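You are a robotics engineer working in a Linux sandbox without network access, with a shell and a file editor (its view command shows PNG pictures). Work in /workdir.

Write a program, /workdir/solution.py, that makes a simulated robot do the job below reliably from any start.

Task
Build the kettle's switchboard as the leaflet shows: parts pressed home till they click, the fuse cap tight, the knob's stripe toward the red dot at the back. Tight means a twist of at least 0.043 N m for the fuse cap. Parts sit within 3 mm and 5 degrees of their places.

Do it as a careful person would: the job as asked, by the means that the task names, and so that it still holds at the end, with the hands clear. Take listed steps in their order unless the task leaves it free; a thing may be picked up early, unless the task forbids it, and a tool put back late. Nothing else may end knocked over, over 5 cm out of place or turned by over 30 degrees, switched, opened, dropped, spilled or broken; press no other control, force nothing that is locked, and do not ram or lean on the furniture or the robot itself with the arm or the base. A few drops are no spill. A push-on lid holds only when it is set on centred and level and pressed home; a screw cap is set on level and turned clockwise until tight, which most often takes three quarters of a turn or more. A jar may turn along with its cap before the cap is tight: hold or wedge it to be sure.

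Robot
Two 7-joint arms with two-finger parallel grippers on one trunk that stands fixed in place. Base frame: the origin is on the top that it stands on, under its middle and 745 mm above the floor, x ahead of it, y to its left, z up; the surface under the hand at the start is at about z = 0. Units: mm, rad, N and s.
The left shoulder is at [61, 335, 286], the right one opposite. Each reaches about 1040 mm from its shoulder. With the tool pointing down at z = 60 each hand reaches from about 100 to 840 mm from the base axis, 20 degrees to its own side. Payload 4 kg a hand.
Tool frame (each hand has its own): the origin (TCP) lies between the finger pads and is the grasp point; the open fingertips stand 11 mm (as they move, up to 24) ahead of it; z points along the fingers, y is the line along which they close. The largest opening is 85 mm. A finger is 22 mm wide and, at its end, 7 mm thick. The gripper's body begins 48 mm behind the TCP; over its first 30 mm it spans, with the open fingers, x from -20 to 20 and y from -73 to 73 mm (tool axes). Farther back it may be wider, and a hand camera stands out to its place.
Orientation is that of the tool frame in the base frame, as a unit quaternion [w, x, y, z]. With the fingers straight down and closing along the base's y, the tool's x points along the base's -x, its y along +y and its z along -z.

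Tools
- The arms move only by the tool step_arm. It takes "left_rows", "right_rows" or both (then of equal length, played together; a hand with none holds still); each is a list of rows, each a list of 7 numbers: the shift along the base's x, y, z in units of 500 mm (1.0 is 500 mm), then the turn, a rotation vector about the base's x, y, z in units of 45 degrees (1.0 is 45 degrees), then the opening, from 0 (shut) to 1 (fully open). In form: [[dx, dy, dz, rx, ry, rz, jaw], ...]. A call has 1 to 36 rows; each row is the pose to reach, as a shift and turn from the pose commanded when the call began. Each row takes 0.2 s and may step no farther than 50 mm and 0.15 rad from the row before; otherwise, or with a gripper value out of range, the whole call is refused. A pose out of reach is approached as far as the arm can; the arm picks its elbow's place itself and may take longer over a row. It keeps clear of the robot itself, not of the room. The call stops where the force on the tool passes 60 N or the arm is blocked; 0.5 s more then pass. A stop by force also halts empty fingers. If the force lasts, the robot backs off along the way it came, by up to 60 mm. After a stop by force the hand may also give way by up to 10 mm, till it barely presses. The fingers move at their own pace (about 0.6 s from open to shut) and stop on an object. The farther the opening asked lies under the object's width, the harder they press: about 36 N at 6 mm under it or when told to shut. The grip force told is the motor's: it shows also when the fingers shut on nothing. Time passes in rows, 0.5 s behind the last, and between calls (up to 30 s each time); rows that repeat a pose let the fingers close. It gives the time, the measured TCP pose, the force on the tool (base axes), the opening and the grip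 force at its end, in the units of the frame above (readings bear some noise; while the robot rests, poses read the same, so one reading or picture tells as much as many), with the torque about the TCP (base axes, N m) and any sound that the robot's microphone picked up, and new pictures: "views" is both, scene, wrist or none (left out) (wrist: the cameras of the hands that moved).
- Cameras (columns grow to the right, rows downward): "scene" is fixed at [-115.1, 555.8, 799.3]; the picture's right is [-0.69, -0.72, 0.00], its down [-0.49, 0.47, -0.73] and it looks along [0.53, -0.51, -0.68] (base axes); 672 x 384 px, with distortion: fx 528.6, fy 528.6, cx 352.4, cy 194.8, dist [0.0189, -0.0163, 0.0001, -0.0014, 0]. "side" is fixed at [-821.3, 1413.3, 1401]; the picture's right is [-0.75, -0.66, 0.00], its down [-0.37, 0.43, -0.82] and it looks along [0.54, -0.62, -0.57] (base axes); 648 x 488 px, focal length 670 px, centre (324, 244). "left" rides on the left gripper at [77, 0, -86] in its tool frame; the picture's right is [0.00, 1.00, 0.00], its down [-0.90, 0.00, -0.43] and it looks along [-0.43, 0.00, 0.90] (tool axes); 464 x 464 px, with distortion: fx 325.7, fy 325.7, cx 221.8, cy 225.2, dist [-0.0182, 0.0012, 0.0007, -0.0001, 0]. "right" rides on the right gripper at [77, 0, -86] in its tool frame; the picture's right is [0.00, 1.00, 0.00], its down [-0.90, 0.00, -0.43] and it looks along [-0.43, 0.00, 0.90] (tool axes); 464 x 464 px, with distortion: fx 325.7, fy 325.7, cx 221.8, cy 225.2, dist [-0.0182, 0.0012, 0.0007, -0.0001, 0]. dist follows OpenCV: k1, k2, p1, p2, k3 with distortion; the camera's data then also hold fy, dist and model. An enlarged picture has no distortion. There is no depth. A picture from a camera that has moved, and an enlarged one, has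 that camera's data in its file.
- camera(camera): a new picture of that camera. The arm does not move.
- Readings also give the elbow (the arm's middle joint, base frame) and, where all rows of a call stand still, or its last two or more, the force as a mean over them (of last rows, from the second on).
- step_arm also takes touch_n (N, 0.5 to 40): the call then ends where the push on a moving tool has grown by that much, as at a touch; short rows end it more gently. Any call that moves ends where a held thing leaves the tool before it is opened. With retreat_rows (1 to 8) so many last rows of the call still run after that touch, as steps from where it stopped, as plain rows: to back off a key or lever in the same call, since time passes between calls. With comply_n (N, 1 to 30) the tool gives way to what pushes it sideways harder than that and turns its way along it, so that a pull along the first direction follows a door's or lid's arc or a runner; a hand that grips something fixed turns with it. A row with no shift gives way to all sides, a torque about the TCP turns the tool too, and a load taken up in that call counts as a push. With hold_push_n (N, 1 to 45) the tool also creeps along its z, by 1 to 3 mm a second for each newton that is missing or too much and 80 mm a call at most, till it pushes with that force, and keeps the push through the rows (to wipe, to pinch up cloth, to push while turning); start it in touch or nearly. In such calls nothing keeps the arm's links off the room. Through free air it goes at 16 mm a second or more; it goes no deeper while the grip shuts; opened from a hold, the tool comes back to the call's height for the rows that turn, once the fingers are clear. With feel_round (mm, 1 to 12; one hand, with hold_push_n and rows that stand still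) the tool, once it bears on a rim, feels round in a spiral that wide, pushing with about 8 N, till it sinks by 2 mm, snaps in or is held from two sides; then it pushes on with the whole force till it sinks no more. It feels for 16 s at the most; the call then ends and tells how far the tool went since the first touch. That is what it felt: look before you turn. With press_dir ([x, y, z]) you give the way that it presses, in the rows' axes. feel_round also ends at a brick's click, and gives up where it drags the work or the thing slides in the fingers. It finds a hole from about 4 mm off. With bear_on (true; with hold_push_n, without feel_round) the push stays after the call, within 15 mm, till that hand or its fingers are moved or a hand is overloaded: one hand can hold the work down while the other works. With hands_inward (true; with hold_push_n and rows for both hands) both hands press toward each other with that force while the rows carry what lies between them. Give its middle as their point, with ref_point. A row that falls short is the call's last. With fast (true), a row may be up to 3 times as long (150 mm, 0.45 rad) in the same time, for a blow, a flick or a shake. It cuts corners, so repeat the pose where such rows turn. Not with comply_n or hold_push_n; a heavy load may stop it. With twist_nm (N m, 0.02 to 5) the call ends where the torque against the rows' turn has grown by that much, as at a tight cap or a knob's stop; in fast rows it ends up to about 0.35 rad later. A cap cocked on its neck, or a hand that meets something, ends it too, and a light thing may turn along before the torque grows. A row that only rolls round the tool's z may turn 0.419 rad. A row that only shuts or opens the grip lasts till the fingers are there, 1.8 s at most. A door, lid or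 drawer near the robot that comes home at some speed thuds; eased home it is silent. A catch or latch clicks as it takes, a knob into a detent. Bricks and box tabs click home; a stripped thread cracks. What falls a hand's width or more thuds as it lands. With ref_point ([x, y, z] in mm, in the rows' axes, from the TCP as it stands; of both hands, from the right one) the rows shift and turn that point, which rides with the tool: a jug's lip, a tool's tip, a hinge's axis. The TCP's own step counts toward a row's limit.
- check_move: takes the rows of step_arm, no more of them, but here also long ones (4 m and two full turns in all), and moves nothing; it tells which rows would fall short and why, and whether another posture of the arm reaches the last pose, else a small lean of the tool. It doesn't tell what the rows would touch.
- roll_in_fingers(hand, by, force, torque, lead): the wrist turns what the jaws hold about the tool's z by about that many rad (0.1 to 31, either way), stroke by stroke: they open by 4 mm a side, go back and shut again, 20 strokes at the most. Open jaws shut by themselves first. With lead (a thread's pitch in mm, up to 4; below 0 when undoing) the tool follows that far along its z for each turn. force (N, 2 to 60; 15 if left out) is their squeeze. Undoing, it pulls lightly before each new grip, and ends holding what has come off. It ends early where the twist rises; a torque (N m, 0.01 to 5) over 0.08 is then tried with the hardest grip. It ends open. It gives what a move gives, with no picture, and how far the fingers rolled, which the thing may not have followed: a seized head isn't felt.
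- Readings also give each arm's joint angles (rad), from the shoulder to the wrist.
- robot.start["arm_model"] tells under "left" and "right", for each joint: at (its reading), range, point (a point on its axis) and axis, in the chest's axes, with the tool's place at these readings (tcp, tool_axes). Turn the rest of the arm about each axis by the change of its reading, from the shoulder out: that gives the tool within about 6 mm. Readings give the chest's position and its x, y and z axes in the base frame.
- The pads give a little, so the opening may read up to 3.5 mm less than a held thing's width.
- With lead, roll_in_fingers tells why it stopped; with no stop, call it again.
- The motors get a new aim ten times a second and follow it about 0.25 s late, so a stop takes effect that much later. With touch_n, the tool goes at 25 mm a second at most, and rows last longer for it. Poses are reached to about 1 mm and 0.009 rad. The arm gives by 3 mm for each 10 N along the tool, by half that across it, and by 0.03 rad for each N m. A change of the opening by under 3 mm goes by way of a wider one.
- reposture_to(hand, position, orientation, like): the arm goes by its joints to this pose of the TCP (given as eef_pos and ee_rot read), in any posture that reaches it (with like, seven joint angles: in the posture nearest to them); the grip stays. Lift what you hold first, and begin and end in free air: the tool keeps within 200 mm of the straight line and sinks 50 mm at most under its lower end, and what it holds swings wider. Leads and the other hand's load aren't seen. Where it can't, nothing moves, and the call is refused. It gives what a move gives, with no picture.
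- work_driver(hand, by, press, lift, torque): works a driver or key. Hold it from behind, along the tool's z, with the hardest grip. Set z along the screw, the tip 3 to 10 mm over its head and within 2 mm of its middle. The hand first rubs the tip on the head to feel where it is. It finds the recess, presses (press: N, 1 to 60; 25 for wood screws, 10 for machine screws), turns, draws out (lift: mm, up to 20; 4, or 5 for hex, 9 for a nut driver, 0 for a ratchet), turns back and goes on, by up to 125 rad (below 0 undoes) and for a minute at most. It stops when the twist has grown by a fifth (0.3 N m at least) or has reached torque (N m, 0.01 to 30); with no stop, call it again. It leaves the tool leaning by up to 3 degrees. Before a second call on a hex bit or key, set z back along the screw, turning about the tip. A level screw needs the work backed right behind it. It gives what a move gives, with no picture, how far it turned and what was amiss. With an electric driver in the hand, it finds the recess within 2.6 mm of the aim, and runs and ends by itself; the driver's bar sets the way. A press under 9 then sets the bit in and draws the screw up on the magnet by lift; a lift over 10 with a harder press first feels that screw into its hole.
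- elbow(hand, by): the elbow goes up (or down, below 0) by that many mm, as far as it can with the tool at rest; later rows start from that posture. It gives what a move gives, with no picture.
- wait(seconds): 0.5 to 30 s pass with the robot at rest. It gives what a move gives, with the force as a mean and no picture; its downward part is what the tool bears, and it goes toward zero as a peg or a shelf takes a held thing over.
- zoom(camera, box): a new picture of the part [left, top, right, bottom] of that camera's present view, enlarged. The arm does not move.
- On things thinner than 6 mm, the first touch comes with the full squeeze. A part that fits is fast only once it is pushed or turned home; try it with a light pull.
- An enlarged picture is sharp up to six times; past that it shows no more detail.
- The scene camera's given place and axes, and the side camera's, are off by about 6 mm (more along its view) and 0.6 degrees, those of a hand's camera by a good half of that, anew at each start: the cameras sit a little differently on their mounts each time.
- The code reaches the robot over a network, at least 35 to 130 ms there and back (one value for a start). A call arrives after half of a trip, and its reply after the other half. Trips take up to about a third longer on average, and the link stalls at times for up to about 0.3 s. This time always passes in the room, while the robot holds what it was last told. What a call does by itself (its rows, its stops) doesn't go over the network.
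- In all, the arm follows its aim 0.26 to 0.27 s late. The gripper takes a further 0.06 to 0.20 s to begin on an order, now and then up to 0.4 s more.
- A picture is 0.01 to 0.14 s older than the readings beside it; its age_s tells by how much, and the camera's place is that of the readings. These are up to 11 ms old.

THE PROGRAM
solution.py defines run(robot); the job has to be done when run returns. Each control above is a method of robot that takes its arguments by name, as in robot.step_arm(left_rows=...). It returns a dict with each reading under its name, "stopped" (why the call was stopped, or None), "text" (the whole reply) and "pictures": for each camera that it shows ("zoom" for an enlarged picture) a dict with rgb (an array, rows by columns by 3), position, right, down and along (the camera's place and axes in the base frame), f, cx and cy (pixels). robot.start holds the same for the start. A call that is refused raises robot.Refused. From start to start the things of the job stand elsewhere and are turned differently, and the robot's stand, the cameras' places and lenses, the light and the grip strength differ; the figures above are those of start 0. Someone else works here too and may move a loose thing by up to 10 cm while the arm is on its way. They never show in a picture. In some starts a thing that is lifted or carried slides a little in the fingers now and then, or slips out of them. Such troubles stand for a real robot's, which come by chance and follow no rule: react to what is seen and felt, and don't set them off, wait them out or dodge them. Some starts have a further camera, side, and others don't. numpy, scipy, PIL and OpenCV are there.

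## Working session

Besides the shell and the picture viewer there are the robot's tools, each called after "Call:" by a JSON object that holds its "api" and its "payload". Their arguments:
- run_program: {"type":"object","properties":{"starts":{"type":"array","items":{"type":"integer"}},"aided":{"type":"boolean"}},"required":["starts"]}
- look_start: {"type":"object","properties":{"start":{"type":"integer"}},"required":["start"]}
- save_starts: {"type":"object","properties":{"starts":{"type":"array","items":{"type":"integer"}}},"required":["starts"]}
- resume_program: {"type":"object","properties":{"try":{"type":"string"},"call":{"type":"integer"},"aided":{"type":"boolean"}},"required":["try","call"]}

Start 0 reads:
time_s: 0.0
left_eef_pos: [471.6, 453.3, 323.5]
left_ee_rot: [0.0, 0.0, 1.0, 0.0]
left_force: [-0.4, -0.6, 0.1]
left_torque: [-0.03, -0.04, -0.01]
left_width: 85.5
left_grasp_force: 0.0
left_joint angles: [0.162, 0.318, 0.639, 1.477, -0.188, 1.41, -2.658]
left_elbow: [195.9, 318.1, 684.5]
right_eef_pos: [376.2, 8.0, 349.7]
right_ee_rot: [0.0, 0.0, 1.0, 0.0]
right_force: [-0.2, 1.2, 0.7]
right_torque: [-0.02, 0.01, 0.03]
right_width: 85.1
right_grasp_force: 0.1
right_joint angles: [0.812, 0.361, -0.005, 1.272, 0.002, 1.506, 2.325]
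right_elbow: [166.3, -225.5, 677.0]
chest position: [0.0, 0.1, 285.8]
chest axes: [[1.0, 0.0004, 0.0], [-0.0004, 1.0, 0.0], [0.0, 0.0, 1.0]]
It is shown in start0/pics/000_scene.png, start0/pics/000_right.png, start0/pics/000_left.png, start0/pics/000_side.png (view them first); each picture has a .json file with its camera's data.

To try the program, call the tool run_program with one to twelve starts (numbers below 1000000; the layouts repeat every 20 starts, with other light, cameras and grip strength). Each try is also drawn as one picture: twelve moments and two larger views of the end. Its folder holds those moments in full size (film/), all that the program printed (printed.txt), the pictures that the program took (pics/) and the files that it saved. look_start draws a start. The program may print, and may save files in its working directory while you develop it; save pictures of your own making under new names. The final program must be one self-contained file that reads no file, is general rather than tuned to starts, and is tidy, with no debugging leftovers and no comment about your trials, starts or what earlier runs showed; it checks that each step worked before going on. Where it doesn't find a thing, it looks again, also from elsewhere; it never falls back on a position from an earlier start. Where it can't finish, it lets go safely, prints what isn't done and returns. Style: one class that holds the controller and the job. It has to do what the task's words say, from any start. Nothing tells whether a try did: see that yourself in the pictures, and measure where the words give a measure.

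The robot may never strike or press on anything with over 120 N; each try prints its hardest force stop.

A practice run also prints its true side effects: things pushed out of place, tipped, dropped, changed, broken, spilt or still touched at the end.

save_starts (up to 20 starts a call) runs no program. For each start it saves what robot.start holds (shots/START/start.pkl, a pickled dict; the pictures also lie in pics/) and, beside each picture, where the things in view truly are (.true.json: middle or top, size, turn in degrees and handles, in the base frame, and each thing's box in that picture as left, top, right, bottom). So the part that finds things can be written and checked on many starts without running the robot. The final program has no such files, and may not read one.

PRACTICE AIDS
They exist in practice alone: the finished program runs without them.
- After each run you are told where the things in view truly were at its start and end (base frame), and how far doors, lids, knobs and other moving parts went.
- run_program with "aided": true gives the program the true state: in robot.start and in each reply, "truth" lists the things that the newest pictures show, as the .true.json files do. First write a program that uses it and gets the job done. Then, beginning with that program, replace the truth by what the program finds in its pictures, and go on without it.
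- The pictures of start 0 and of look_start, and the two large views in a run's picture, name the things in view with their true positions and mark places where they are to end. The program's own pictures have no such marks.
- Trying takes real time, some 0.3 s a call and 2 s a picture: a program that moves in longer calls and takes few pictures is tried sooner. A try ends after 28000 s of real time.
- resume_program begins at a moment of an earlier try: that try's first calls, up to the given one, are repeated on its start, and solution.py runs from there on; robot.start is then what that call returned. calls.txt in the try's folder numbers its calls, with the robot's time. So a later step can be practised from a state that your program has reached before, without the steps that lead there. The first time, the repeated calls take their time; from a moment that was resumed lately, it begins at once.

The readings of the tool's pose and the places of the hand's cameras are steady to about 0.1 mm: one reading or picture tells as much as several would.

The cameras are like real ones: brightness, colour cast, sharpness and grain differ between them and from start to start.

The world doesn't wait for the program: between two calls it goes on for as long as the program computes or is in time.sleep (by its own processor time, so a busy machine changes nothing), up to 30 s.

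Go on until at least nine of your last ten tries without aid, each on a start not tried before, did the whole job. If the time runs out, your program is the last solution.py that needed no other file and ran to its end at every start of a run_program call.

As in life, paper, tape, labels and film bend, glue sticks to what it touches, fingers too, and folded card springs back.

```bash
cd /workdir; ls -laR . | head -50; cat start0/pics/*.json; nproc; free -g; python3 -V
```

```text
.:
total 16
drwxr-xr-x  4 agent agent 4096 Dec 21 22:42 .
drwxr-xr-x 22 root  root  4096 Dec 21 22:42 ..
drwxr-xr-x  2 agent agent 4096 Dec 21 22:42 pics
drwxr-xr-x  3 agent agent 4096 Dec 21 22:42 start0

./pics:
total 8
drwxr-xr-x 2 agent agent 4096 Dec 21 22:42 .
drwxr-xr-x 4 agent agent 4096 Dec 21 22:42 ..

./start0:
total 12
drwxr-xr-x 3 agent agent 4096 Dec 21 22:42 .
drwxr-xr-x 4 agent agent 4096 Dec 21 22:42 ..
drwxr-xr-x 2 agent agent 4096 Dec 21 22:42 pics

./start0/pics:
total 1296
drwxr-xr-x 2 agent agent   4096 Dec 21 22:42 .
drwxr-xr-x 3 agent agent   4096 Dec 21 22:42 ..
-rw-r--r-- 1 agent agent    269 Jan  1  1970 000_left.json
-rw-r--r-- 1 agent agent 229084 Jan  1  1970 000_left.png
-rw-r--r-- 1 agent agent    269 Jan  1  1970 000_right.json
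-rw-r--r-- 1 agent agent 279946 Jan  1  1970 000_right.png
-rw-r--r-- 1 agent agent    276 Jan  1  1970 000_scene.json
-rw-r--r-- 1 agent agent 364425 Jan  1  1970 000_scene.png
-rw-r--r-- 1 agent agent    198 Jan  1  1970 000_side.json
-rw-r--r-- 1 agent agent 422811 Jan  1  1970 000_side.png
{"position": [394.7, 453.6, 409.3], "right": [-0.0008, 1.0, -0.0], "down": [0.9027, 0.0007, 0.4301], "along": [0.4301, 0.0003, -0.9027], "f": 325.7, "cx": 221.8, "cy": 225.2, "fy": 325.7, "dist": [-0.0182, 0.0012, 0.0007, -0.0001, 0], "model": "radial", "age_s": 0.093}{"position": [299.9, 7.6, 437.0], "right": [-0.0007, 1.0, 0.0005], "down": [0.9027, 0.0004, 0.4303], "along": [0.4303, 0.0007, -0.9027], "f": 325.7, "cx": 221.8, "cy": 225.2, "fy": 325.7, "dist": [-0.0182, 0.0012, 0.0007, -0.0001, 0], "model": "radial", "age_s": 0.081}{"position": [-115.1, 555.8, 799.3], "right": [-0.6902, -0.7237, 0.0], "down": [-0.4924, 0.4696, -0.7328], "along": [0.5303, -0.5058, -0.6804], "f": 528.6, "cx": 352.4, "cy": 194.8, "fy": 528.6, "dist": [0.0189, -0.0163, 0.0001, -0.0014, 0], "model": "radial", "age_s": 0.093}{"position": [-821.3, 1413.3, 1401.0], "right": [-0.7539, -0.657, 0.0], "down": [-0.3735, 0.4286, -0.8227], "along": [0.5405, -0.6202, -0.5685], "f": 670.4, "cx": 324.0, "cy": 244.0, "age_s": 0.086}2
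               total        used        free      shared  buff/cache   available
Mem:               3           0           3           0           0           3
Swap:              0           0           0
Python 3.13.15
```

View /workdir/start0/pics/000_scene.png

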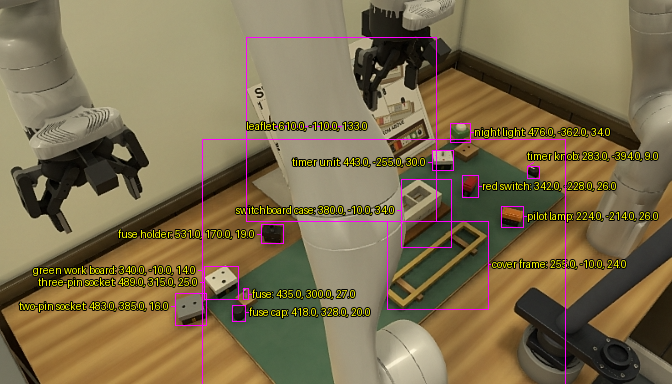

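View /workdir/start0/pics/000_right.png

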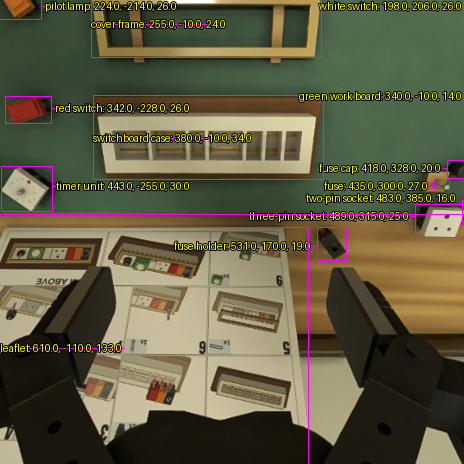

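View /workdir/start0/pics/000_left.png

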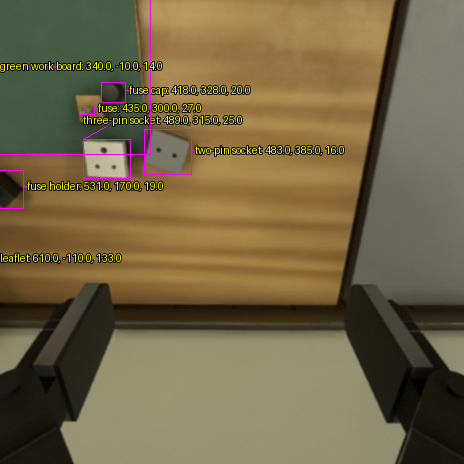

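View /workdir/start0/pics/000_side.png

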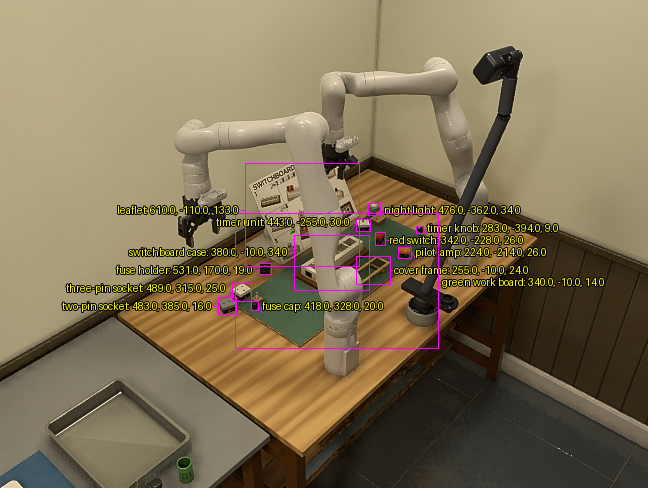

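Call:
{"api": "save_starts", "payload": {"starts": [0,1,2,3,4,5,6,7,8,9,10,11,12,13,14,15,16,17,18,19]}}

```text
shots/0: start.pkl, pics/000_scene.true.json, pics/000_right.true.json, pics/000_left.true.json, pics/000_side.true.json
shots/1: start.pkl, pics/000_scene.true.json, pics/000_right.true.json, pics/000_left.true.json, pics/000_side.true.json
shots/2: start.pkl, pics/000_scene.true.json, pics/000_right.true.json, pics/000_left.true.json, pics/000_side.true.json
shots/3: start.pkl, pics/000_scene.true.json, pics/000_right.true.json, pics/000_left.true.json, pics/000_side.true.json
shots/4: start.pkl, pics/000_scene.true.json, pics/000_right.true.json, pics/000_left.true.json, pics/000_side.true.json
shots/5: start.pkl, pics/000_scene.true.json, pics/000_right.true.json, pics/000_left.true.json, pics/000_side.true.json
shots/6: start.pkl, pics/000_scene.true.json, pics/000_right.true.json, pics/000_left.true.json, pics/000_side.true.json
shots/7: start.pkl, pics/000_scene.true.json, pics/000_right.true.json, pics/000_left.true.json, pics/000_side.true.json
shots/8: start.pkl, pics/000_scene.true.json, pics/000_right.true.json, pics/000_left.true.json, pics/000_side.true.json
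shots/9: start.pkl, pics/000_scene.true.json, pics/000_right.true.json, pics/000_left.true.json, pics/000_side.true.json
shots/10: start.pkl, pics/000_scene.true.json, pics/000_right.true.json, pics/000_left.true.json, pics/000_side.true.json
shots/11: start.pkl, pics/000_scene.true.json, pics/000_right.true.json, pics/000_left.true.json, pics/000_side.true.json
shots/12: start.pkl, pics/000_scene.true.json, pics/000_right.true.json, pics/000_left.true.json, pics/000_side.true.json
shots/13: start.pkl, pics/000_scene.true.json, pics/000_right.true.json, pics/000_left.true.json, pics/000_side.true.json
shots/14: start.pkl, pics/000_scene.true.json, pics/000_right.true.json, pics/000_left.true.json, pics/000_side.true.json
shots/15: start.pkl, pics/000_scene.true.json, pics/000_right.true.json, pics/000_left.true.json, pics/000_side.true.json
shots/16: start.pkl, pics/000_scene.true.json, pics/000_right.true.json, pics/000_left.true.json, pics/000_side.true.json
shots/17: start.pkl, pics/000_scene.true.json, pics/000_right.true.json, pics/000_left.true.json, pics/000_side.true.json
shots/18: start.pkl, pics/000_scene.true.json, pics/000_right.true.json, pics/000_left.true.json, pics/000_side.true.json
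shots/19: start.pkl, pics/000_scene.true.json, pics/000_right.true.json, pics/000_left.true.json, pics/000_side.true.json
```

```bash
cd /workdir; ls -R shots | head -40; cat shots/0/pics/*scene*.true.json; python3 -c "
import pickle
d=pickle.load(open('shots/0/start.pkl','rb'))
for k,v in d.items():
    if k=='pictures':
        for c,p in v.items(): print(c,{a:(b if a!='rgb' else b.shape) for a,b in p.items()})
    else: print(k,repr(v)[:3000])
"; pip list 2>/dev/null
```

```text
shots:
0
1
10
11
12
13
14
15
16
17
18
19
2
3
4
5
6
7
8
9

shots/0:
pics
start.pkl

shots/0/pics:
000_left.json
000_left.png
000_left.true.json
000_right.json
000_right.png
000_right.true.json
000_scene.json
000_scene.png
000_scene.true.json
000_side.json
000_side.png
000_side.true.json

{"time_s": 0.0, "things": [{"name": "fuse", "centre": [435.0, 300.0, 27.0], "size": [6.0, 6.0, 35.0], "yaw": -90.0, "tilt": 0, "foot_top_z": [9.0, 44.0], "box": [243, 288, 248, 299]}, {"name": "fuse holder", "centre": [531.0, 170.0, 19.0], "size": [22.0, 40.0, 38.0], "yaw": -51.0, "tilt": 0, "foot_top_z": [0.0, 38.0], "box": [261, 224, 283, 243]}, {"name": "pilot lamp", "centre": [224.0, -214.0, 26.0], "size": [22.0, 40.0, 33.0], "yaw": -64.0, "tilt": 0, "foot_top_z": [9.0, 42.0], "box": [501, 206, 523, 227]}, {"name": "red switch", "centre": [342.0, -228.0, 26.0], "size": [22.0, 40.0, 34.0], "yaw": 14.0, "tilt": 0, "foot_top_z": [9.0, 43.0], "box": [462, 175, 478, 197]}, {"name": "three-pin socket", "centre": [489.0, 315.0, 25.0], "size": [44.0, 40.0, 31.0], "yaw": 88.0, "tilt": 0, "foot_top_z": [9.0, 40.0], "box": [204, 266, 238, 299]}, {"name": "white switch", "centre": [198.0, 206.0, 26.0], "size": [22.0, 40.0, 34.0], "yaw": -34.0, "tilt": 0, "foot_top_z": [9.0, 43.0]}, {"name": "two-pin socket", "centre":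 [483.0, 385.0, 16.0], "size": [44.0, 40.0, 31.0], "yaw": 70.0, "tilt": 0, "foot_top_z": [0.0, 31.0], "box": [175, 293, 206, 325]}, {"name": "timer unit", "centre": [443.0, -255.0, 30.0], "size": [44.0, 40.0, 42.0], "yaw": 48.0, "tilt": 0, "foot_top_z": [9.0, 51.0], "box": [432, 150, 453, 170]}, {"name": "cover frame", "centre": [255.0, -10.0, 24.0], "size": [246.0, 60.0, 9.0], "yaw": -90.0, "tilt": 0, "foot_top_z": [19.0, 28.0], "box": [387, 221, 488, 309]}, {"name": "fuse cap", "centre": [418.0, 328.0, 20.0], "size": [20.0, 20.0, 21.0], "yaw": -97.0, "tilt": 0, "foot_top_z": [9.0, 30.0], "box": [232, 305, 245, 321]}, {"name": "timer knob", "centre": [283.0, -394.0, 9.0], "size": [25.0, 25.0, 17.0], "yaw": -89.0, "tilt": 0, "foot_top_z": [0.0, 17.0], "box": [527, 166, 539, 178]}, {"name": "night light", "centre": [476.0, -362.0, 34.0], "size": [38.0, 34.0, 50.0], "yaw": -108.0, "tilt": 0, "foot_top_z": [9.0, 59.0], "box": [450, 123, 470, 142]}, {"name": "switchboard case", "centre": [380.0, -10.0, 34.0], "size": [280.0, 104.0, 50.0], "yaw": -90.0, "tilt": 0, "foot_top_z": [9.0, 59.0], "box": [401, 179, 451, 247]}, {"name": "green work board", "centre": [340.0, -10.0, 14.0], "size": [740.0, 300.0, 27.0], "yaw": -90.0, "tilt": 0, "foot_top_z": [0.0, 27.0], "box": [202, 139, 565, 396]}, {"name": "leaflet", "centre": [610.0, -110.0, 133.0], "size": [420.0, 193.0, 265.0], "yaw": -90.0, "tilt": 0, "foot_top_z": [0.0, 265.0], "box": [246, 37, 436, 221]}]}stopped None
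text 'time_s: 0.0\nleft_eef_pos: [471.6, 453.3, 323.5]\nleft_ee_rot: [0.0, 0.0, 1.0, 0.0]\nleft_force: [-0.4, -0.6, 0.1]\nleft_torque: [-0.03, -0.04, -0.01]\nleft_width: 85.5\nleft_grasp_force: 0.0\nleft_joint angles: [0.162, 0.318, 0.639, 1.477, -0.188, 1.41, -2.658]\nleft_elbow: [195.9, 318.1, 684.5]\nright_eef_pos: [376.2, 8.0, 349.7]\nright_ee_rot: [0.0, 0.0, 1.0, 0.0]\nright_force: [-0.2, 1.2, 0.7]\nright_torque: [-0.02, 0.01, 0.03]\nright_width: 85.1\nright_grasp_force: 0.1\nright_joint angles: [0.812, 0.361, -0.005, 1.272, 0.002, 1.506, 2.325]\nright_elbow: [166.3, -225.5, 677.0]\nchest position: [0.0, 0.1, 285.8]\nchest axes: [[1.0, 0.0004, 0.0], [-0.0004, 1.0, 0.0], [0.0, 0.0, 1.0]]'
time_s 0.0
left_eef_pos [471.6, 453.3, 323.5]
left_ee_rot [0.0, 0.0, 1.0, 0.0]
left_force [-0.4, -0.6, 0.1]
left_torque [-0.03, -0.04, -0.01]
left_width 85.5
left_grasp_force 0.0
left_joint angles [0.162, 0.318, 0.639, 1.477, -0.188, 1.41, -2.658]
left_elbow [195.9, 318.1, 684.5]
right_eef_pos [376.2, 8.0, 349.7]
right_ee_rot [0.0, 0.0, 1.0, 0.0]
right_force [-0.2, 1.2, 0.7]
right_torque [-0.02, 0.01, 0.03]
right_width 85.1
right_grasp_force 0.1
right_joint angles [0.812, 0.361, -0.005, 1.272, 0.002, 1.506, 2.325]
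right_elbow [166.3, -225.5, 677.0]
chest position [0.0, 0.1, 285.8]
chest axes [[1.0, 0.0004, 0.0], [-0.0004, 1.0, 0.0], [0.0, 0.0, 1.0]]
scene {'position': array([-115.1,  555.8,  799.3]), 'right': array([-0.6902, -0.7237,  0.    ]), 'down': array([-0.4924,  0.4696, -0.7328]), 'along': array([ 0.5303, -0.5058, -0.6804]), 'f': 528.6, 'cx': 352.4, 'cy': 194.8, 'fy': 528.6, 'dist': array([ 0.0189, -0.0163,  0.0001, -0.0014,  0.    ]), 'model': 'radial', 'age_s': 0.093, 'rgb': (384, 672, 3)}
right {'position': array([299.9,   7.6, 437. ]), 'right': array([-7.e-04,  1.e+00,  5.e-04]), 'down': array([9.027e-01, 4.000e-04, 4.303e-01]), 'along': array([ 4.303e-01,  7.000e-04, -9.027e-01]), 'f': 325.7, 'cx': 221.8, 'cy': 225.2, 'fy': 325.7, 'dist': array([-0.0182,  0.0012,  0.0007, -0.0001,  0.    ]), 'model': 'radial', 'age_s': 0.081, 'rgb': (464, 464, 3)}
left {'position': array([394.7, 453.6, 409.3]), 'right': array([-8.e-04,  1.e+00, -0.e+00]), 'down': array([9.027e-01, 7.000e-04, 4.301e-01]), 'along': array([ 4.301e-01,  3.000e-04, -9.027e-01]), 'f': 325.7, 'cx': 221.8, 'cy': 225.2, 'fy': 325.7, 'dist': array([-0.0182,  0.0012,  0.0007, -0.0001,  0.    ]), 'model': 'radial', 'age_s': 0.093, 'rgb': (464, 464, 3)}
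side {'position': array([-821.3, 1413.3, 1401. ]), 'right': array([-0.7539, -0.657 ,  0.    ]), 'down': array([-0.3735,  0.4286, -0.8227]), 'along': array([ 0.5405, -0.6202, -0.5685]), 'f': 670.4, 'cx': 324.0, 'cy': 244.0, 'age_s': 0.086, 'rgb': (488, 648, 3)}
arm_model {'left': {'at': [0.16179, 0.31713, 0.63914, 1.47707, -0.18937, 1.40988, -2.65814], 'range': [[-3.05433, 3.05433], [-2.19911, 2.19911], [-3.05433, 3.05433], [0.03491, 2.53073], [-3.05433, 3.05433], [-2.04204, 2.04204], [-3.05433, 3.05433]], 'point': [[60.0, 330.0, -128.3], [60.9, 335.3, 0.0], [126.6, 331.0, 199.9], [194.1, 314.8, 398.6], [379.0, 404.9, 364.1], [471.6, 453.4, 347.1], [471.7, 453.2, 179.6]], 'axis': [[0.0, 0.0, -1.0], [0.1611, 0.9869, 0.0], [0.3077, -0.0502, 0.9502], [-0.43, 0.8835, 0.186], [0.8738, 0.4591, -0.1602], [-0.4651, 0.8853, 0.0002], [-0.0001, 0.0001, -1.0]], 'slides': [False, False, False, False, False, False, False], 'tcp': [471.7, 453.2, 37.6], 'tool_axes': [[-1.0, -0.0003, 0.0001], [-0.0003, 1.0, 0.0001], [-0.0001, 0.0001, -1.0]]}, 'right': {'at': [0.81193, 0.36216, -0.00541, 1.27287, 0.00157, 1.50622, 2.32443], 'range': [[-3.05433, 3.05433], [-2.19911, 2.19911], [-3.05433, 3.05433], [0.03491, 2.53073], [-3.05433, 3.05433], [-2.04204, 2.04204], [-3.05433, 3.05433]], 'point': [[60.0, -330.0, -128.3], [63.9, -333.7, 0.0], [119.8, -284.0, 196.8], [166.4, -225.6, 393.5], [304.1, -69.5, 380.2], [376.4, 7.7, 373.4], [376.2, 7.9, 205.9]], 'axis': [[0.0, 0.0, 1.0], [-0.7256, 0.6881, 0.0], [-0.2438, -0.257, -0.9352], [-0.7291, 0.6844, 0.0019], [-0.6829, -0.7277, 0.0642], [-0.7291, 0.6844, 0.0004], [0.0, -0.0006, 1.0]], 'slides': [False, False, False, False, False, False, False], 'tcp': [376.2, 8.0, 63.8], 'tool_axes': [[-1.0, 0.0002, 0.0], [0.0002, 1.0, 0.0006], [0.0, 0.0006, -1.0]]}}
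```

```bash
cd /workdir; cat > truth.py <<'E'
import json,glob
def things(s):
    d={}
    for f in glob.glob(f'shots/{s}/pics/*.true.json'):
        for t in json.load(open(f))['things']:
            d[t['name']]=t
    return d
if __name__=='__main__':
    import pickle
    for s in range(20):
        st=pickle.load(open(f'shots/{s}/start.pkl','rb'))
        print('---',s,st['left_eef_pos'],st['right_eef_pos'],st['left_ee_rot'],st['right_ee_rot'],st['chest position'],list(st['pictures']))
        for n,t in sorted(things(s).items()):
            print('  ',n,t['centre'],t['size'],t['yaw'],t['tilt'],t['foot_top_z'],{k:v for k,v in t.items() if k not in('name','centre','size','yaw','tilt','foot_top_z','box')} or '')
E
python3 truth.py | sed 's/\.0//g'; python3 -c "import cv2,scipy,numpy;print(cv2.__version__,scipy.__version__,numpy.__version__)"; python3 -c "import torch"; python3 -c "import matplotlib"; python3 -c "import sklearn"; which gcc g++
```

```text
--- 0 [471.6, 453.3, 323.5] [376.2, 8, 349.7] [0, 0, 1, 0] [0, 0, 1, 0] [0, 0.1, 285.8] ['scene', 'right', 'left', 'side']
   cover frame [255, -10, 24] [246, 60, 9] -90 0 [19, 28] 
   fuse [435, 300, 27] [6, 6, 35] -90 0 [9, 44] 
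   fuse cap [418, 328, 20] [20, 20, 21] -97 0 [9, 30] 
   fuse holder [531, 170, 19] [22, 40, 38] -51 0 [0, 38] 
   green work board [340, -10, 14] [740, 300, 27] -90 0 [0, 27] 
   leaflet [610, -110, 133] [420, 193, 265] -90 0 [0, 265] 
   night light [476, -362, 34] [38, 34, 50] -108 0 [9, 59] 
   pilot lamp [224, -214, 26] [22, 40, 33] -64 0 [9, 42] 
   red switch [342, -228, 26] [22, 40, 34] 14 0 [9, 43] 
   switchboard case [380, -10, 34] [280, 104, 50] -90 0 [9, 59] 
   three-pin socket [489, 315, 25] [44, 40, 31] 88 0 [9, 40] 
   timer knob [283, -394, 9] [25, 25, 17] -89 0 [0, 17] 
   timer unit [443, -255, 30] [44, 40, 42] 48 0 [9, 51] 
   two-pin socket [483, 385, 16] [44, 40, 31] 70 0 [0, 31] 
   white switch [198, 206, 26] [22, 40, 34] -34 0 [9, 43] 
--- 1 [465.3, 281.1, 312.3] [441.4, -128.6, 278.1] [001, -001, 1, 0] [0, 0, 1, 0] [-0.1, 0.1, 285.8] ['scene', 'right', 'left', 'side']
   cover frame [255, -10, 24] [246, 60, 9] -90 0 [19, 28] 
   fuse [435, 300, 27] [6, 6, 35] -90 0 [9, 44] 
   fuse cap [335, 245, 20] [20, 20, 21] -158 0 [9, 30] 
   fuse holder [409, 221, 28] [22, 40, 38] 47 0 [9, 47] 
   green work board [340, -10, 14] [740, 300, 27] -90 0 [0, 27] 
   leaflet [610, -110, 133] [420, 193, 265] -90 0 [0, 265] 
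   night light [383, -303, 34] [38, 34, 50] -100 0 [9, 59] 
   pilot lamp [403, -190, 26] [22, 40, 33] 104 0 [9, 42] 
   red switch [281, -251, 26] [22, 40, 34] -62 0 [9, 43] 
   switchboard case [380, -10, 34] [280, 104, 50] -90 0 [9, 59] 
   three-pin socket [355, 354, 25] [44, 40, 31] 90 0 [9, 40] 
   timer knob [299, -323, 18] [25, 25, 17] -99 0 [9, 26] 
   timer unit [131, -258, 21] [44, 40, 42] -10 0 [0, 42] 
   two-pin socket [172, 28, 20] [44, 40, 31] 81 20 [-2, 41] 
   white switch [213, 225, 26] [22, 40, 34] 146 0 [9, 43] 
--- 2 [399.8, 227, 366.2] [447.2, -107.2, 312.7] [0, 0, 1, 0] [0, 0, 1, 0] [0.1, -0.2, 285.7] ['scene', 'right', 'left', 'side']
   cover frame [255, -110, 24] [246, 60, 9] -90 0 [19, 28] 
   fuse [435, 200, 27] [6, 6, 35] -90 0 [9, 44] 
   fuse cap [377, 285, 10] [20, 20, 21] -1 89 [-4, 24] 
   fuse holder [258, 219, 28] [22, 40, 38] -5 0 [9, 47] 
   green work board [340, -110, 14] [740, 300, 27] -90 0 [0, 27] 
   leaflet [606, -200, 133] [420, 193, 265] -91 0 [0, 265] 
   night light [333, -449, 34] [38, 34, 50] 95 0 [9, 59] 
   pilot lamp [374, -367, 26] [22, 40, 33] 36 0 [9, 42] 
   red switch [335, -295, 26] [22, 40, 34] -72 0 [9, 43] 
   switchboard case [380, -110, 34] [280, 104, 50] -90 0 [9, 59] 
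   three-pin socket [642, 141, 16] [44, 40, 31] -100 0 [0, 31] 
   timer knob [319, -387, 18] [25, 25, 17] -117 0 [9, 26] 
   timer unit [169, -316, 26] [44, 40, 42] -122 26 [-2, 53] 
   two-pin socket [531, 74, 16] [44, 40, 31] 51 0 [0, 31] 
   white switch [299, 141, 26] [22, 40, 34] -179 0 [9, 43] 
--- 3 [463.9, 283.1, 289.4] [447.1, -108.4, 269.6] [0, 0, 1, 0] [0, 0, 1, 0] [0, -0.1, 285.9] ['scene', 'right', 'left', 'side']
   cover frame [255, -110, 24] [246, 60, 9] -90 0 [19, 28] 
   fuse [435, 200, 27] [6, 6, 35] -90 0 [9, 44] 
   fuse cap [337, 134, 20] [20, 20, 21] 55 0 [9, 30] 
   fuse holder [152, -46, 19] [22, 40, 38] 142 0 [0, 38] 
   green work board [340, -110, 14] [740, 300, 27] -90 0 [0, 27] 
   leaflet [610, -210, 133] [420, 193, 265] -90 0 [0, 265] 
   night light [193, -429, 34] [38, 34, 50] 103 0 [9, 59] 
   pilot lamp [505, -479, 21] [22, 40, 33] 71 22 [-2, 44] 
   red switch [387, -305, 26] [22, 40, 34] 130 0 [9, 43] 
   switchboard case [380, -110, 34] [280, 104, 50] -90 0 [9, 59] 
   three-pin socket [517, 275, 16] [44, 40, 31] -17 0 [0, 31] 
   timer knob [398, -418, 18] [25, 25, 17] 133 0 [9, 26] 
   timer unit [165, -235, 25] [44, 40, 42] -112 18 [-1, 51] 
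   two-pin socket [340, 284, 20] [44, 40, 31] 66 15 [-1, 41] 
   white switch [199, 109, 26] [22, 40, 34] 60 0 [9, 43] 
--- 4 [395.5, 234.6, 344.8] [436.7, -143.9, 297] [0, 0, 1, 0] [0, 0, 1, 0] [0.1, -0.1, 285.7] ['scene', 'right', 'left', 'side']
   cover frame [255, -110, 24] [246, 60, 9] -90 0 [19, 28] 
   fuse [435, 200, 27] [6, 6, 35] -90 0 [9, 44] 
   fuse cap [381, 174, 20] [20, 20, 21] 100 0 [9, 30] 
   fuse holder [326, 275, 19] [22, 40, 38] 93 0 [0, 38] 
   green work board [340, -110, 14] [740, 300, 27] -90 0 [0, 27] 
   leaflet [611, -132, 133] [420, 193, 265] -90 0 [0, 265] 
   night light [432, -327, 34] [38, 34, 50] -141 0 [9, 59] 
   pilot lamp [339, -375, 26] [22, 40, 33] -16 0 [9, 42] 
   red switch [345, -310, 26] [22, 40, 34] -90 0 [9, 43] 
   switchboard case [380, -110, 34] [280, 104, 50] -90 0 [9, 59] 
   three-pin socket [127, -16, 16] [44, 40, 31] -42 0 [0, 31] 
   timer knob [390, -403, 18] [25, 25, 17] -111 0 [9, 26] 
   timer unit [310, -468, 30] [44, 40, 42] -47 0 [9, 51] 
   two-pin socket [262, 278, 20] [44, 40, 31] -102 15 [-1, 42] 
   white switch [322, 89, 26] [22, 40, 34] 115 0 [9, 43] 
--- 5 [400.8, 225.2, 365.2] [365.7, -87.9, 334.4] [0, 0, 1, 0] [0, 0, 1, 0] [0.2, -0.1, 285.8] ['scene', 'right', 'left', 'side']
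   cover frame [205, -110, 24] [246, 60, 9] -90 0 [19, 28] 
   fuse [385, 200, 27] [6, 6, 35] -90 0 [9, 44] 
   fuse cap [257, 213, 20] [20, 20, 21] 111 0 [9, 30] 
   fuse holder [78, 110, 19] [22, 40, 38] -146 0 [0, 38] 
   green work board [290, -110, 14] [740, 300, 27] -90 0 [0, 27] 
   leaflet [559, -197, 133] [420, 193, 265] -90 0 [0, 265] 
   night light [409, -517, 25] [38, 34, 50] -159 0 [0, 50] 
   pilot lamp [190, -337, 26] [22, 40, 33] -38 0 [9, 42] 
   red switch [303, -280, 26] [22, 40, 34] -109 0 [9, 43] 
   switchboard case [330, -110, 34] [280, 104, 50] -90 0 [9, 59] 
   three-pin socket [178, 166, 25] [44, 40, 31] -112 0 [9, 40] 
   timer knob [404, -335, 18] [25, 25, 17] -52 0 [9, 26] 
   timer unit [312, -345, 30] [44, 40, 42] -61 0 [9, 51] 
   two-pin socket [180, 233, 25] [44, 40, 31] 177 0 [9, 40] 
   white switch [188, 86, 26] [22, 40, 34] -175 0 [9, 43] 
--- 6 [468.6, 275.1, 320.1] [436.1, -145.3, 279] [0, 0, 1, 0] [0, 0, 1, 0] [-0.1, -0, 285.9] ['scene', 'right', 'left', 'side']
   cover frame [205, -110, 24] [246, 60, 9] -90 0 [19, 28] 
   fuse [385, 200, 27] [6, 6, 35] -90 0 [9, 44] 
   fuse cap [229, 142, 20] [20, 20, 21] -177 0 [9, 30] 
   fuse holder [398, 127, 28] [22, 40, 38] -151 0 [9, 47] 
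   green work board [290, -110, 14] [740, 300, 27] -90 0 [0, 27] 
   leaflet [564, -282, 133] [420, 193, 265] -91 0 [0, 265] 
   night light [287, -472, 34] [38, 34, 50] -175 0 [9, 59] 
   pilot lamp [104, -30, 17] [22, 40, 33] 4 0 [0, 33] 
   red switch [321, -311, 26] [22, 40, 34] 46 0 [9, 43] 
   switchboard case [330, -110, 34] [280, 104, 50] -90 0 [9, 59] 
   three-pin socket [379, 286, 16] [44, 40, 31] -31 0 [0, 31] 
   timer knob [343, -415, 18] [25, 25, 17] 131 0 [9, 26] 
   timer unit [400, -327, 30] [44, 40, 42] -73 0 [9, 51] 
   two-pin socket [115, 189, 20] [44, 40, 31] 21 15 [-1, 40] 
   white switch [155, 49, 26] [22, 40, 34] -158 0 [9, 43] 
--- 7 [476.2, 384.1, 319.7] [375.4, -26.4, 273.6] [0, 0, 1, 0] [0, 0, 1, 0] [-0.1, -0.1, 285.7] ['scene', 'right', 'left', 'side']
   cover frame [255, 40, 24] [246, 60, 9] -90 0 [19, 28] 
   fuse [435, 350, 27] [6, 6, 35] -90 0 [9, 44] 
   fuse cap [261, 304, 20] [20, 20, 21] 144 0 [9, 30] 
   fuse holder [400, 361, 28] [22, 40, 38] -179 0 [9, 47] 
   green work board [340, 40, 14] [740, 300, 27] -90 0 [0, 27] 
   leaflet [608, -65, 133] [420, 193, 265] -91 0 [0, 265] 
   night light [401, -365, 25] [38, 34, 50] 173 0 [0, 50] 
   pilot lamp [336, -294, 26] [22, 40, 33] -65 0 [9, 42] 
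   red switch [378, -222, 26] [22, 40, 34] -167 0 [9, 43] 
   switchboard case [380, 40, 34] [280, 104, 50] -90 0 [9, 59] 
   three-pin socket [158, 106, 16] [44, 40, 31] -57 0 [0, 31] 
   timer knob [272, -328, 18] [25, 25, 17] -157 0 [9, 26] 
   timer unit [303, -142, 30] [44, 40, 42] 151 0 [9, 51] 
   two-pin socket [576, 300, 16] [44, 40, 31] 174 0 [0, 31] 
   white switch [168, 229, 17] [22, 40, 34] -31 0 [0, 34] 
--- 8 [523.4, 398.2, 267.4] [498.8, -335.5, 244.3] [0, 0, 1, 0] [0, 0, 1, 0] [-0.1, 0.1, 285.8] ['scene', 'right', 'left', 'side']
   cover frame [255, -110, 24] [246, 60, 9] -90 0 [19, 28] 
   fuse [435, 200, 27] [6, 6, 35] -90 0 [9, 44] 
   fuse cap [292, 284, 11] [20, 20, 21] 55 0 [0, 21] 
   fuse holder [259, 151, 28] [22, 40, 38] 2 0 [9, 47] 
   green work board [340, -110, 14] [740, 300, 27] -90 0 [0, 27] 
   leaflet [609, -241, 133] [420, 193, 265] -89 0 [0, 265] 
   night light [134, -360, 23] [38, 34, 50] 175 135 [-8, 54] 
   pilot lamp [432, -508, 17] [22, 40, 33] -152 0 [0, 33] 
   red switch [357, -285, 26] [22, 40, 34] 17 0 [9, 43] 
   switchboard case [380, -110, 34] [280, 104, 50] -90 0 [9, 59] 
   three-pin socket [528, 108, 16] [44, 40, 31] -25 0 [0, 31] 
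   timer knob [415, -350, 18] [25, 25, 17] -144 0 [9, 26] 
   timer unit [326, -432, 30] [44, 40, 42] -142 0 [9, 51] 
   two-pin socket [414, 255, 25] [44, 40, 31] -91 0 [9, 40] 
   white switch [266, 75, 26] [22, 40, 34] 165 0 [9, 43] 
--- 9 [406.7, 214.4, 324.7] [372.2, -53.8, 310.6] [0, 0, 1, 0] [001, 0, 1, 0] [0.1, -0.1, 285.7] ['scene', 'right', 'left', 'side']
   cover frame [205, -110, 24] [246, 60, 9] -90 0 [19, 28] 
   fuse [385, 200, 27] [6, 6, 35] -90 0 [9, 44] 
   fuse cap [338, 159, 20] [20, 20, 21] 144 0 [9, 30] 
   fuse holder [433, 153, 28] [22, 40, 38] -99 0 [9, 47] 
   green work board [290, -110, 14] [740, 300, 27] -90 0 [0, 27] 
   leaflet [560, -210, 133] [420, 193, 265] -90 0 [0, 265] 
   night light [426, -301, 34] [38, 34, 50] -81 0 [9, 59] 
   pilot lamp [505, -469, 17] [22, 40, 33] 56 0 [0, 33] 
   red switch [227, -266, 26] [22, 40, 34] -65 0 [9, 43] 
   switchboard case [330, -110, 34] [280, 104, 50] -90 0 [9, 59] 
   three-pin socket [98, -184, 16] [44, 40, 31] -105 0 [0, 31] 
   timer knob [338, -394, 18] [25, 25, 17] -26 0 [9, 26] 
   timer unit [290, -459, 30] [44, 40, 42] 57 0 [9, 51] 
   two-pin socket [302, 281, 20] [44, 40, 31] -131 12 [-1, 42] 
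   white switch [163, 115, 26] [22, 40, 34] 164 0 [9, 43] 
--- 10 [405.2, 362.7, 328.7] [376, -11.1, 351.5] [001, -001, 1, 0] [0, 0, 1, 0] [0.1, 0.1, 285.8] ['scene', 'right', 'left', 'side']
   cover frame [205, -60, 24] [246, 60, 9] -90 0 [19, 28] 
   fuse [385, 250, 27] [6, 6, 35] -90 0 [9, 44] 
   fuse cap [309, 276, 20] [20, 20, 21] -84 0 [9, 30] 
   fuse holder [512, 69, 19] [22, 40, 38] 79 155 [-6, 45] 
   green work board [290, -60, 14] [740, 300, 27] -90 0 [0, 27] 
   leaflet [558, -167, 133] [420, 193, 265] -88 0 [0, 265] 
   night light [466, -505, 23] [38, 34, 50] 128 135 [-8, 54] 
   pilot lamp [113, 3, 17] [22, 40, 33] 161 0 [0, 33] 
   red switch [363, -241, 26] [22, 40, 34] -117 0 [9, 43] 
   switchboard case [330, -60, 34] [280, 104, 50] -90 0 [9, 59] 
   three-pin socket [50, 208, 16] [44, 40, 31] -37 0 [0, 31] 
   timer knob [350, -323, 18] [25, 25, 17] 37 0 [9, 26] 
   timer unit [120, -108, 26] [44, 40, 42] -46 13 [-1, 53] 
   two-pin socket [414, 321, 22] [44, 40, 31] -54 17 [-2, 45] 
   white switch [223, 179, 26] [22, 40, 34] -14 0 [9, 43] 
--- 11 [462.8, 509.1, 322.4] [368.9, 74.7, 355.8] [0, 0, 1, 0] [0, 0, 1, 001] [0.1, 0, 286] ['scene', 'right', 'left', 'side']
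   cover frame [205, 40, 24] [246, 60, 9] -90 0 [19, 28] 
   fuse [385, 350, 27] [6, 6, 35] -90 0 [9, 44] 
   fuse cap [302, 407, 20] [20, 20, 21] 113 0 [9, 30] 
   fuse holder [99, 65, 19] [22, 40, 38] 77 0 [0, 38] 
   green work board [290, 40, 14] [740, 300, 27] -90 0 [0, 27] 
   leaflet [560, -60, 133] [420, 193, 265] -90 0 [0, 265] 
   night light [416, -168, 34] [38, 34, 50] 133 0 [9, 59] 
   pilot lamp [115, -133, 11] [22, 40, 33] 31 84 [-2, 23] 
   red switch [266, -134, 26] [22, 40, 34] 89 0 [9, 43] 
   switchboard case [330, 40, 34] [280, 104, 50] -90 0 [9, 59] 
   three-pin socket [306, 267, 25] [44, 40, 31] 58 0 [9, 40] 
   timer knob [226, -323, 18] [25, 25, 17] -70 0 [9, 26] 
   timer unit [56, -220, 21] [44, 40, 42] 179 0 [0, 42] 
   two-pin socket [382, 438, 16] [44, 40, 31] -139 0 [0, 31] 
   white switch [109, 197, 11] [22, 40, 34] 0 84 [-2, 23] 
--- 12 [438.7, 320.9, 340.4] [375, -27.9, 343.4] [0, 0, 1, 0] [0, 0, 1, 0] [0.1, -0.1, 285.9] ['scene', 'right', 'left', 'side']
   cover frame [255, -60, 24] [246, 60, 9] -90 0 [19, 28] 
   fuse [435, 250, 27] [6, 6, 35] -90 0 [9, 44] 
   fuse cap [371, 360, 11] [20, 20, 21] 59 0 [0, 21] 
   fuse holder [235, 195, 28] [22, 40, 38] -176 0 [9, 47] 
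   green work board [340, -60, 14] [740, 300, 27] -90 0 [0, 27] 
   leaflet [617, -161, 133] [420, 193, 265] -90 0 [0, 265] 
   night light [323, -500, 23] [38, 34, 50] 133 135 [-8, 54] 
   pilot lamp [470, -4, 26] [22, 40, 33] -123 0 [9, 42] 
   red switch [405, -234, 26] [22, 40, 34] 173 0 [9, 43] 
   switchboard case [380, -60, 34] [280, 104, 50] -90 0 [9, 59] 
   three-pin socket [261, 334, 20] [44, 40, 31] 135 11 [-1, 41] 
   timer knob [450, -284, 18] [25, 25, 17] -87 0 [9, 26] 
   timer unit [413, -479, 21] [44, 40, 42] -54 0 [0, 42] 
   two-pin socket [175, 284, 21] [44, 40, 31] -176 17 [-1, 42] 
   white switch [325, 141, 26] [22, 40, 34] 25 0 [9, 43] 
--- 13 [469.3, 543.4, 318.6] [451.3, 88.3, 289.3] [0, 0, 1, 0] [0, 0, 1, 0] [0, 0, 286] ['scene', 'right', 'left', 'side']
   cover frame [205, 40, 24] [246, 60, 9] -90 0 [19, 28] 
   fuse [385, 350, 27] [6, 6, 35] -90 0 [9, 44] 
   fuse cap [368, 397, 20] [20, 20, 21] -13 0 [9, 30] 
   fuse holder [92, 117, 19] [22, 40, 38] 125 0 [0, 38] 
   green work board [290, 40, 14] [740, 300, 27] -90 0 [0, 27] 
   leaflet [563, -33, 133] [420, 193, 265] -89 0 [0, 265] 
   night light [212, -114, 34] [38, 34, 50] 175 0 [9, 59] 
   pilot lamp [150, -172, 26] [22, 40, 33] -18 0 [9, 42] 
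   red switch [370, -143, 26] [22, 40, 34] 158 0 [9, 43] 
   switchboard case [330, 40, 34] [280, 104, 50] -90 0 [9, 59] 
   three-pin socket [512, 257, 16] [44, 40, 31] 139 0 [0, 31] 
   timer knob [300, -164, 18] [25, 25, 17] 8 0 [9, 26] 
   timer unit [347, -225, 30] [44, 40, 42] 81 0 [9, 51] 
   two-pin socket [310, 404, 25] [44, 40, 31] -2 0 [9, 40] 
   white switch [159, 252, 26] [22, 40, 34] 58 0 [9, 43] 
--- 14 [455.7, 389.9, 362.3] [457.2, -49.7, 261.3] [0, 0, 1, 0] [0, 0, 1, 0] [-0, -0.1, 285.7] ['scene', 'right', 'left', 'side']
   cover frame [255, -10, 24] [246, 60, 9] -90 0 [19, 28] 
   fuse [435, 300, 27] [6, 6, 35] -90 0 [9, 44] 
   fuse cap [400, 289, 20] [20, 20, 21] -115 0 [9, 30] 
   fuse holder [618, 157, 19] [22, 40, 38] -148 0 [0, 38] 
   green work board [340, -10, 14] [740, 300, 27] -90 0 [0, 27] 
   leaflet [610, -113, 133] [420, 193, 265] -92 0 [0, 265] 
   night light [241, -217, 34] [38, 34, 50] 44 0 [9, 59] 
   pilot lamp [393, -427, 17] [22, 40, 33] 149 0 [0, 33] 
   red switch [407, -264, 26] [22, 40, 34] 95 0 [9, 43] 
   switchboard case [380, -10, 34] [280, 104, 50] -90 0 [9, 59] 
   three-pin socket [336, 223, 25] [44, 40, 31] 35 0 [9, 40] 
   timer knob [337, -332, 18] [25, 25, 17] 20 0 [9, 26] 
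   timer unit [168, -273, 21] [44, 40, 42] -84 0 [0, 42] 
   two-pin socket [512, 156, 20] [44, 40, 31] -104 18 [-1, 40] 
   white switch [290, 159, 26] [22, 40, 34] 6 0 [9, 43] 
--- 15 [409.3, 357.3, 318.6] [374.5, -34.1, 315.6] [0, 0, 1, 0] [0, 0, 1, 0] [-0, -0.1, 285.8] ['scene', 'right', 'left', 'side']
   cover frame [255, -10, 24] [246, 60, 9] -90 0 [19, 28] 
   fuse [435, 300, 27] [6, 6, 35] -90 0 [9, 44] 
   fuse cap [313, 306, 20] [20, 20, 21] -172 0 [9, 30] 
   fuse holder [145, 56, 11] [22, 40, 38] -5 90 [0, 22] 
   green work board [340, -10, 14] [740, 300, 27] -90 0 [0, 27] 
   leaflet [610, -110, 133] [420, 193, 265] -90 0 [0, 265] 
   night light [475, -228, 34] [38, 34, 50] -30 0 [9, 59] 
   pilot lamp [58, -84, 17] [22, 40, 33] -114 0 [0, 33] 
   red switch [372, -248, 26] [22, 40, 34] -54 0 [9, 43] 
   switchboard case [380, -10, 34] [280, 104, 50] -90 0 [9, 59] 
   three-pin socket [234, 331, 25] [44, 40, 31] 109 0 [9, 40] 
   timer knob [415, -392, 13] [25, 25, 17] -79 24 [-1, 27] 
   timer unit [365, -312, 30] [44, 40, 42] 97 0 [9, 51] 
   two-pin socket [191, 256, 25] [44, 40, 31] 35 0 [9, 40] 
   white switch [227, 188, 26] [22, 40, 34] -132 0 [9, 43] 
--- 16 [506.1, 378.3, 264.2] [433.3, -154.5, 293.6] [0, 0, 1, 0] [0, 0, 1, 0] [0, -0, 285.9] ['scene', 'right', 'left', 'side']
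   cover frame [205, -60, 24] [246, 60, 9] -90 0 [19, 28] 
   fuse [385, 250, 27] [6, 6, 35] -90 0 [9, 44] 
   fuse cap [306, 331, 11] [20, 20, 21] 56 0 [0, 21] 
   fuse holder [203, 200, 28] [22, 40, 38] -76 0 [9, 47] 
   green work board [290, -60, 14] [740, 300, 27] -90 0 [0, 27] 
   leaflet [563, -158, 133] [420, 193, 265] -90 0 [0, 265] 
   night light [304, -361, 34] [38, 34, 50] -177 0 [9, 59] 
   pilot lamp [261, -522, 17] [22, 40, 33] -78 0 [0, 33] 
   red switch [340, -231, 26] [22, 40, 34] 74 0 [9, 43] 
   switchboard case [330, -60, 34] [280, 104, 50] -90 0 [9, 59] 
   three-pin socket [447, 237, 23] [44, 40, 31] 157 22 [-2, 47] 
   timer knob [332, -313, 18] [25, 25, 17] 35 0 [9, 26] 
   timer unit [450, -424, 28] [44, 40, 42] -59 20 [-2, 57] 
   two-pin socket [116, -67, 20] [44, 40, 31] -11 14 [-1, 40] 
   white switch [156, 129, 26] [22, 40, 34] 78 0 [9, 43] 
--- 17 [436.6, 144.4, 301.8] [468.9, -274.8, 316.2] [0, 0, 1, 0] [001, 0, 1, 0] [-0, 0.1, 285.9] ['scene', 'right', 'left', 'side']
   cover frame [205, -160, 24] [246, 60, 9] -90 0 [19, 28] 
   fuse [385, 150, 27] [6, 6, 35] -90 0 [9, 44] 
   fuse cap [364, 71, 20] [20, 20, 21] 146 0 [9, 30] 
   fuse holder [592, 126, 19] [22, 40, 38] -59 0 [0, 38] 
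   green work board [290, -160, 14] [740, 300, 27] -90 0 [0, 27] 
   leaflet [560, -280, 133] [420, 193, 265] -88 0 [0, 265] 
   night light [397, -369, 34] [38, 34, 50] -92 0 [9, 59] 
   pilot lamp [242, -372, 26] [22, 40, 33] -54 0 [9, 42] 
   red switch [308, -454, 26] [22, 40, 34] 31 0 [9, 43] 
   switchboard case [330, -160, 34] [280, 104, 50] -90 0 [9, 59] 
   three-pin socket [244, 220, 22] [44, 40, 31] -127 18 [-2, 46] 
   timer knob [263, -559, 9] [25, 25, 17] 90 0 [0, 17] 
   timer unit [114, -474, 25] [44, 40, 42] 130 19 [-1, 51] 
   two-pin socket [231, 116, 25] [44, 40, 31] 60 0 [9, 40] 
   white switch [170, 53, 26] [22, 40, 34] 47 0 [9, 43] 
--- 18 [451.8, 302.3, 343.7] [454.2, -71, 277.4] [001, 0, 1, 0] [0, 0, 1, 0] [0, 0.1, 285.9] ['scene', 'right', 'left', 'side']
   cover frame [205, -60, 24] [246, 60, 9] -90 0 [19, 28] 
   fuse [385, 250, 27] [6, 6, 35] -90 0 [9, 44] 
   fuse cap [333, 259, 20] [20, 20, 21] -136 0 [9, 30] 
   fuse holder [106, 11, 19] [22, 40, 38] -35 0 [0, 38] 
   green work board [290, -60, 14] [740, 300, 27] -90 0 [0, 27] 
   leaflet [560, -160, 133] [420, 193, 265] -90 0 [0, 265] 
   night light [447, -419, 25] [38, 34, 50] -113 0 [0, 50] 
   pilot lamp [234, -376, 26] [22, 40, 33] 85 0 [9, 42] 
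   red switch [288, -286, 26] [22, 40, 34] -69 0 [9, 43] 
   switchboard case [330, -60, 34] [280, 104, 50] -90 0 [9, 59] 
   three-pin socket [191, 267, 25] [44, 40, 31] -15 0 [9, 40] 
   timer knob [341, -372, 18] [25, 25, 17] 72 0 [9, 26] 
   timer unit [353, -497, 21] [44, 40, 42] -54 0 [0, 42] 
   two-pin socket [469, 233, 16] [44, 40, 31] -115 0 [0, 31] 
   white switch [164, 197, 26] [22, 40, 34] 0 0 [9, 43] 
--- 19 [421.7, 342.9, 314.3] [456.7, -53.3, 280.5] [001, 0, 1, 0] [0, 0, 1, 0] [-0.2, 0.1, 286] ['scene', 'right', 'left', 'side']
   cover frame [205, -60, 24] [246, 60, 9] -90 0 [19, 28] 
   fuse [385, 250, 27] [6, 6, 35] -90 0 [9, 44] 
   fuse cap [365, 307, 20] [20, 20, 21] -55 0 [9, 30] 
   fuse holder [153, 354, 11] [22, 40, 38] -64 84 [-2, 24] 
   green work board [290, -60, 14] [740, 300, 27] -90 0 [0, 27] 
   leaflet [560, -160, 133] [420, 193, 265] -90 0 [0, 265] 
   night light [196, -441, 25] [38, 34, 50] -174 0 [0, 50] 
   pilot lamp [108, -8, 11] [22, 40, 33] 165 84 [-2, 23] 
   red switch [306, -313, 26] [22, 40, 34] 93 0 [9, 43] 
   switchboard case [330, -60, 34] [280, 104, 50] -90 0 [9, 59] 
   three-pin socket [463, 268, 20] [44, 40, 31] 129 12 [-1, 41] 
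   timer knob [322, -358, 18] [25, 25, 17] 59 0 [9, 26] 
   timer unit [326, -460, 21] [44, 40, 42] 142 0 [0, 42] 
   two-pin socket [199, 247, 25] [44, 40, 31] -25 0 [9, 40] 
   white switch [157, 175, 26] [22, 40, 34] 105 0 [9, 43] 
4.12.0 1.16.1 2.3.5Traceback (most recent call last):
  File "<string>", line 1, in <module>
    import torch
ModuleNotFoundError: No module named 'torch'
Traceback (most recent call last):
  File "<string>", line 1, in <module>
    import matplotlib
ModuleNotFoundError: No module named 'matplotlib'
Traceback (most recent call last):
  File "<string>", line 1, in <module>
    import sklearn
ModuleNotFoundError: No module named 'sklearn'
which: no gcc in (/usr/local/sbin:/usr/local/bin:/usr/sbin:/usr/bin:/sbin:/bin)
which: no g++ in (/usr/local/sbin:/usr/local/bin:/usr/sbin:/usr/bin:/sbin:/bin)
```

```bash
cd /workdir; python3 -c "
import cv2,numpy as np
for k in range(0,20,10):
    ims=[cv2.imread(f'shots/{s}/pics/000_scene.png') for s in range(k,k+10)]
    print([i.shape for i in ims])
    ims=[cv2.resize(i,(672,384)) for i in ims]
    cv2.imwrite(f'/tmp/m{k}.png',np.vstack([np.hstack(ims[i:i+2]) for i in range(0,10,2)]))
"
```

```text
[(384, 672, 3), (384, 672, 3), (384, 672, 3), (384, 672, 3), (384, 672, 3), (384, 672, 3), (384, 672, 3), (384, 672, 3), (384, 672, 3), (384, 672, 3)]
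[(384, 672, 3), (384, 672, 3), (384, 672, 3), (384, 672, 3), (384, 672, 3), (384, 672, 3), (384, 672, 3), (384, 672, 3), (384, 672, 3), (384, 672, 3)]
```

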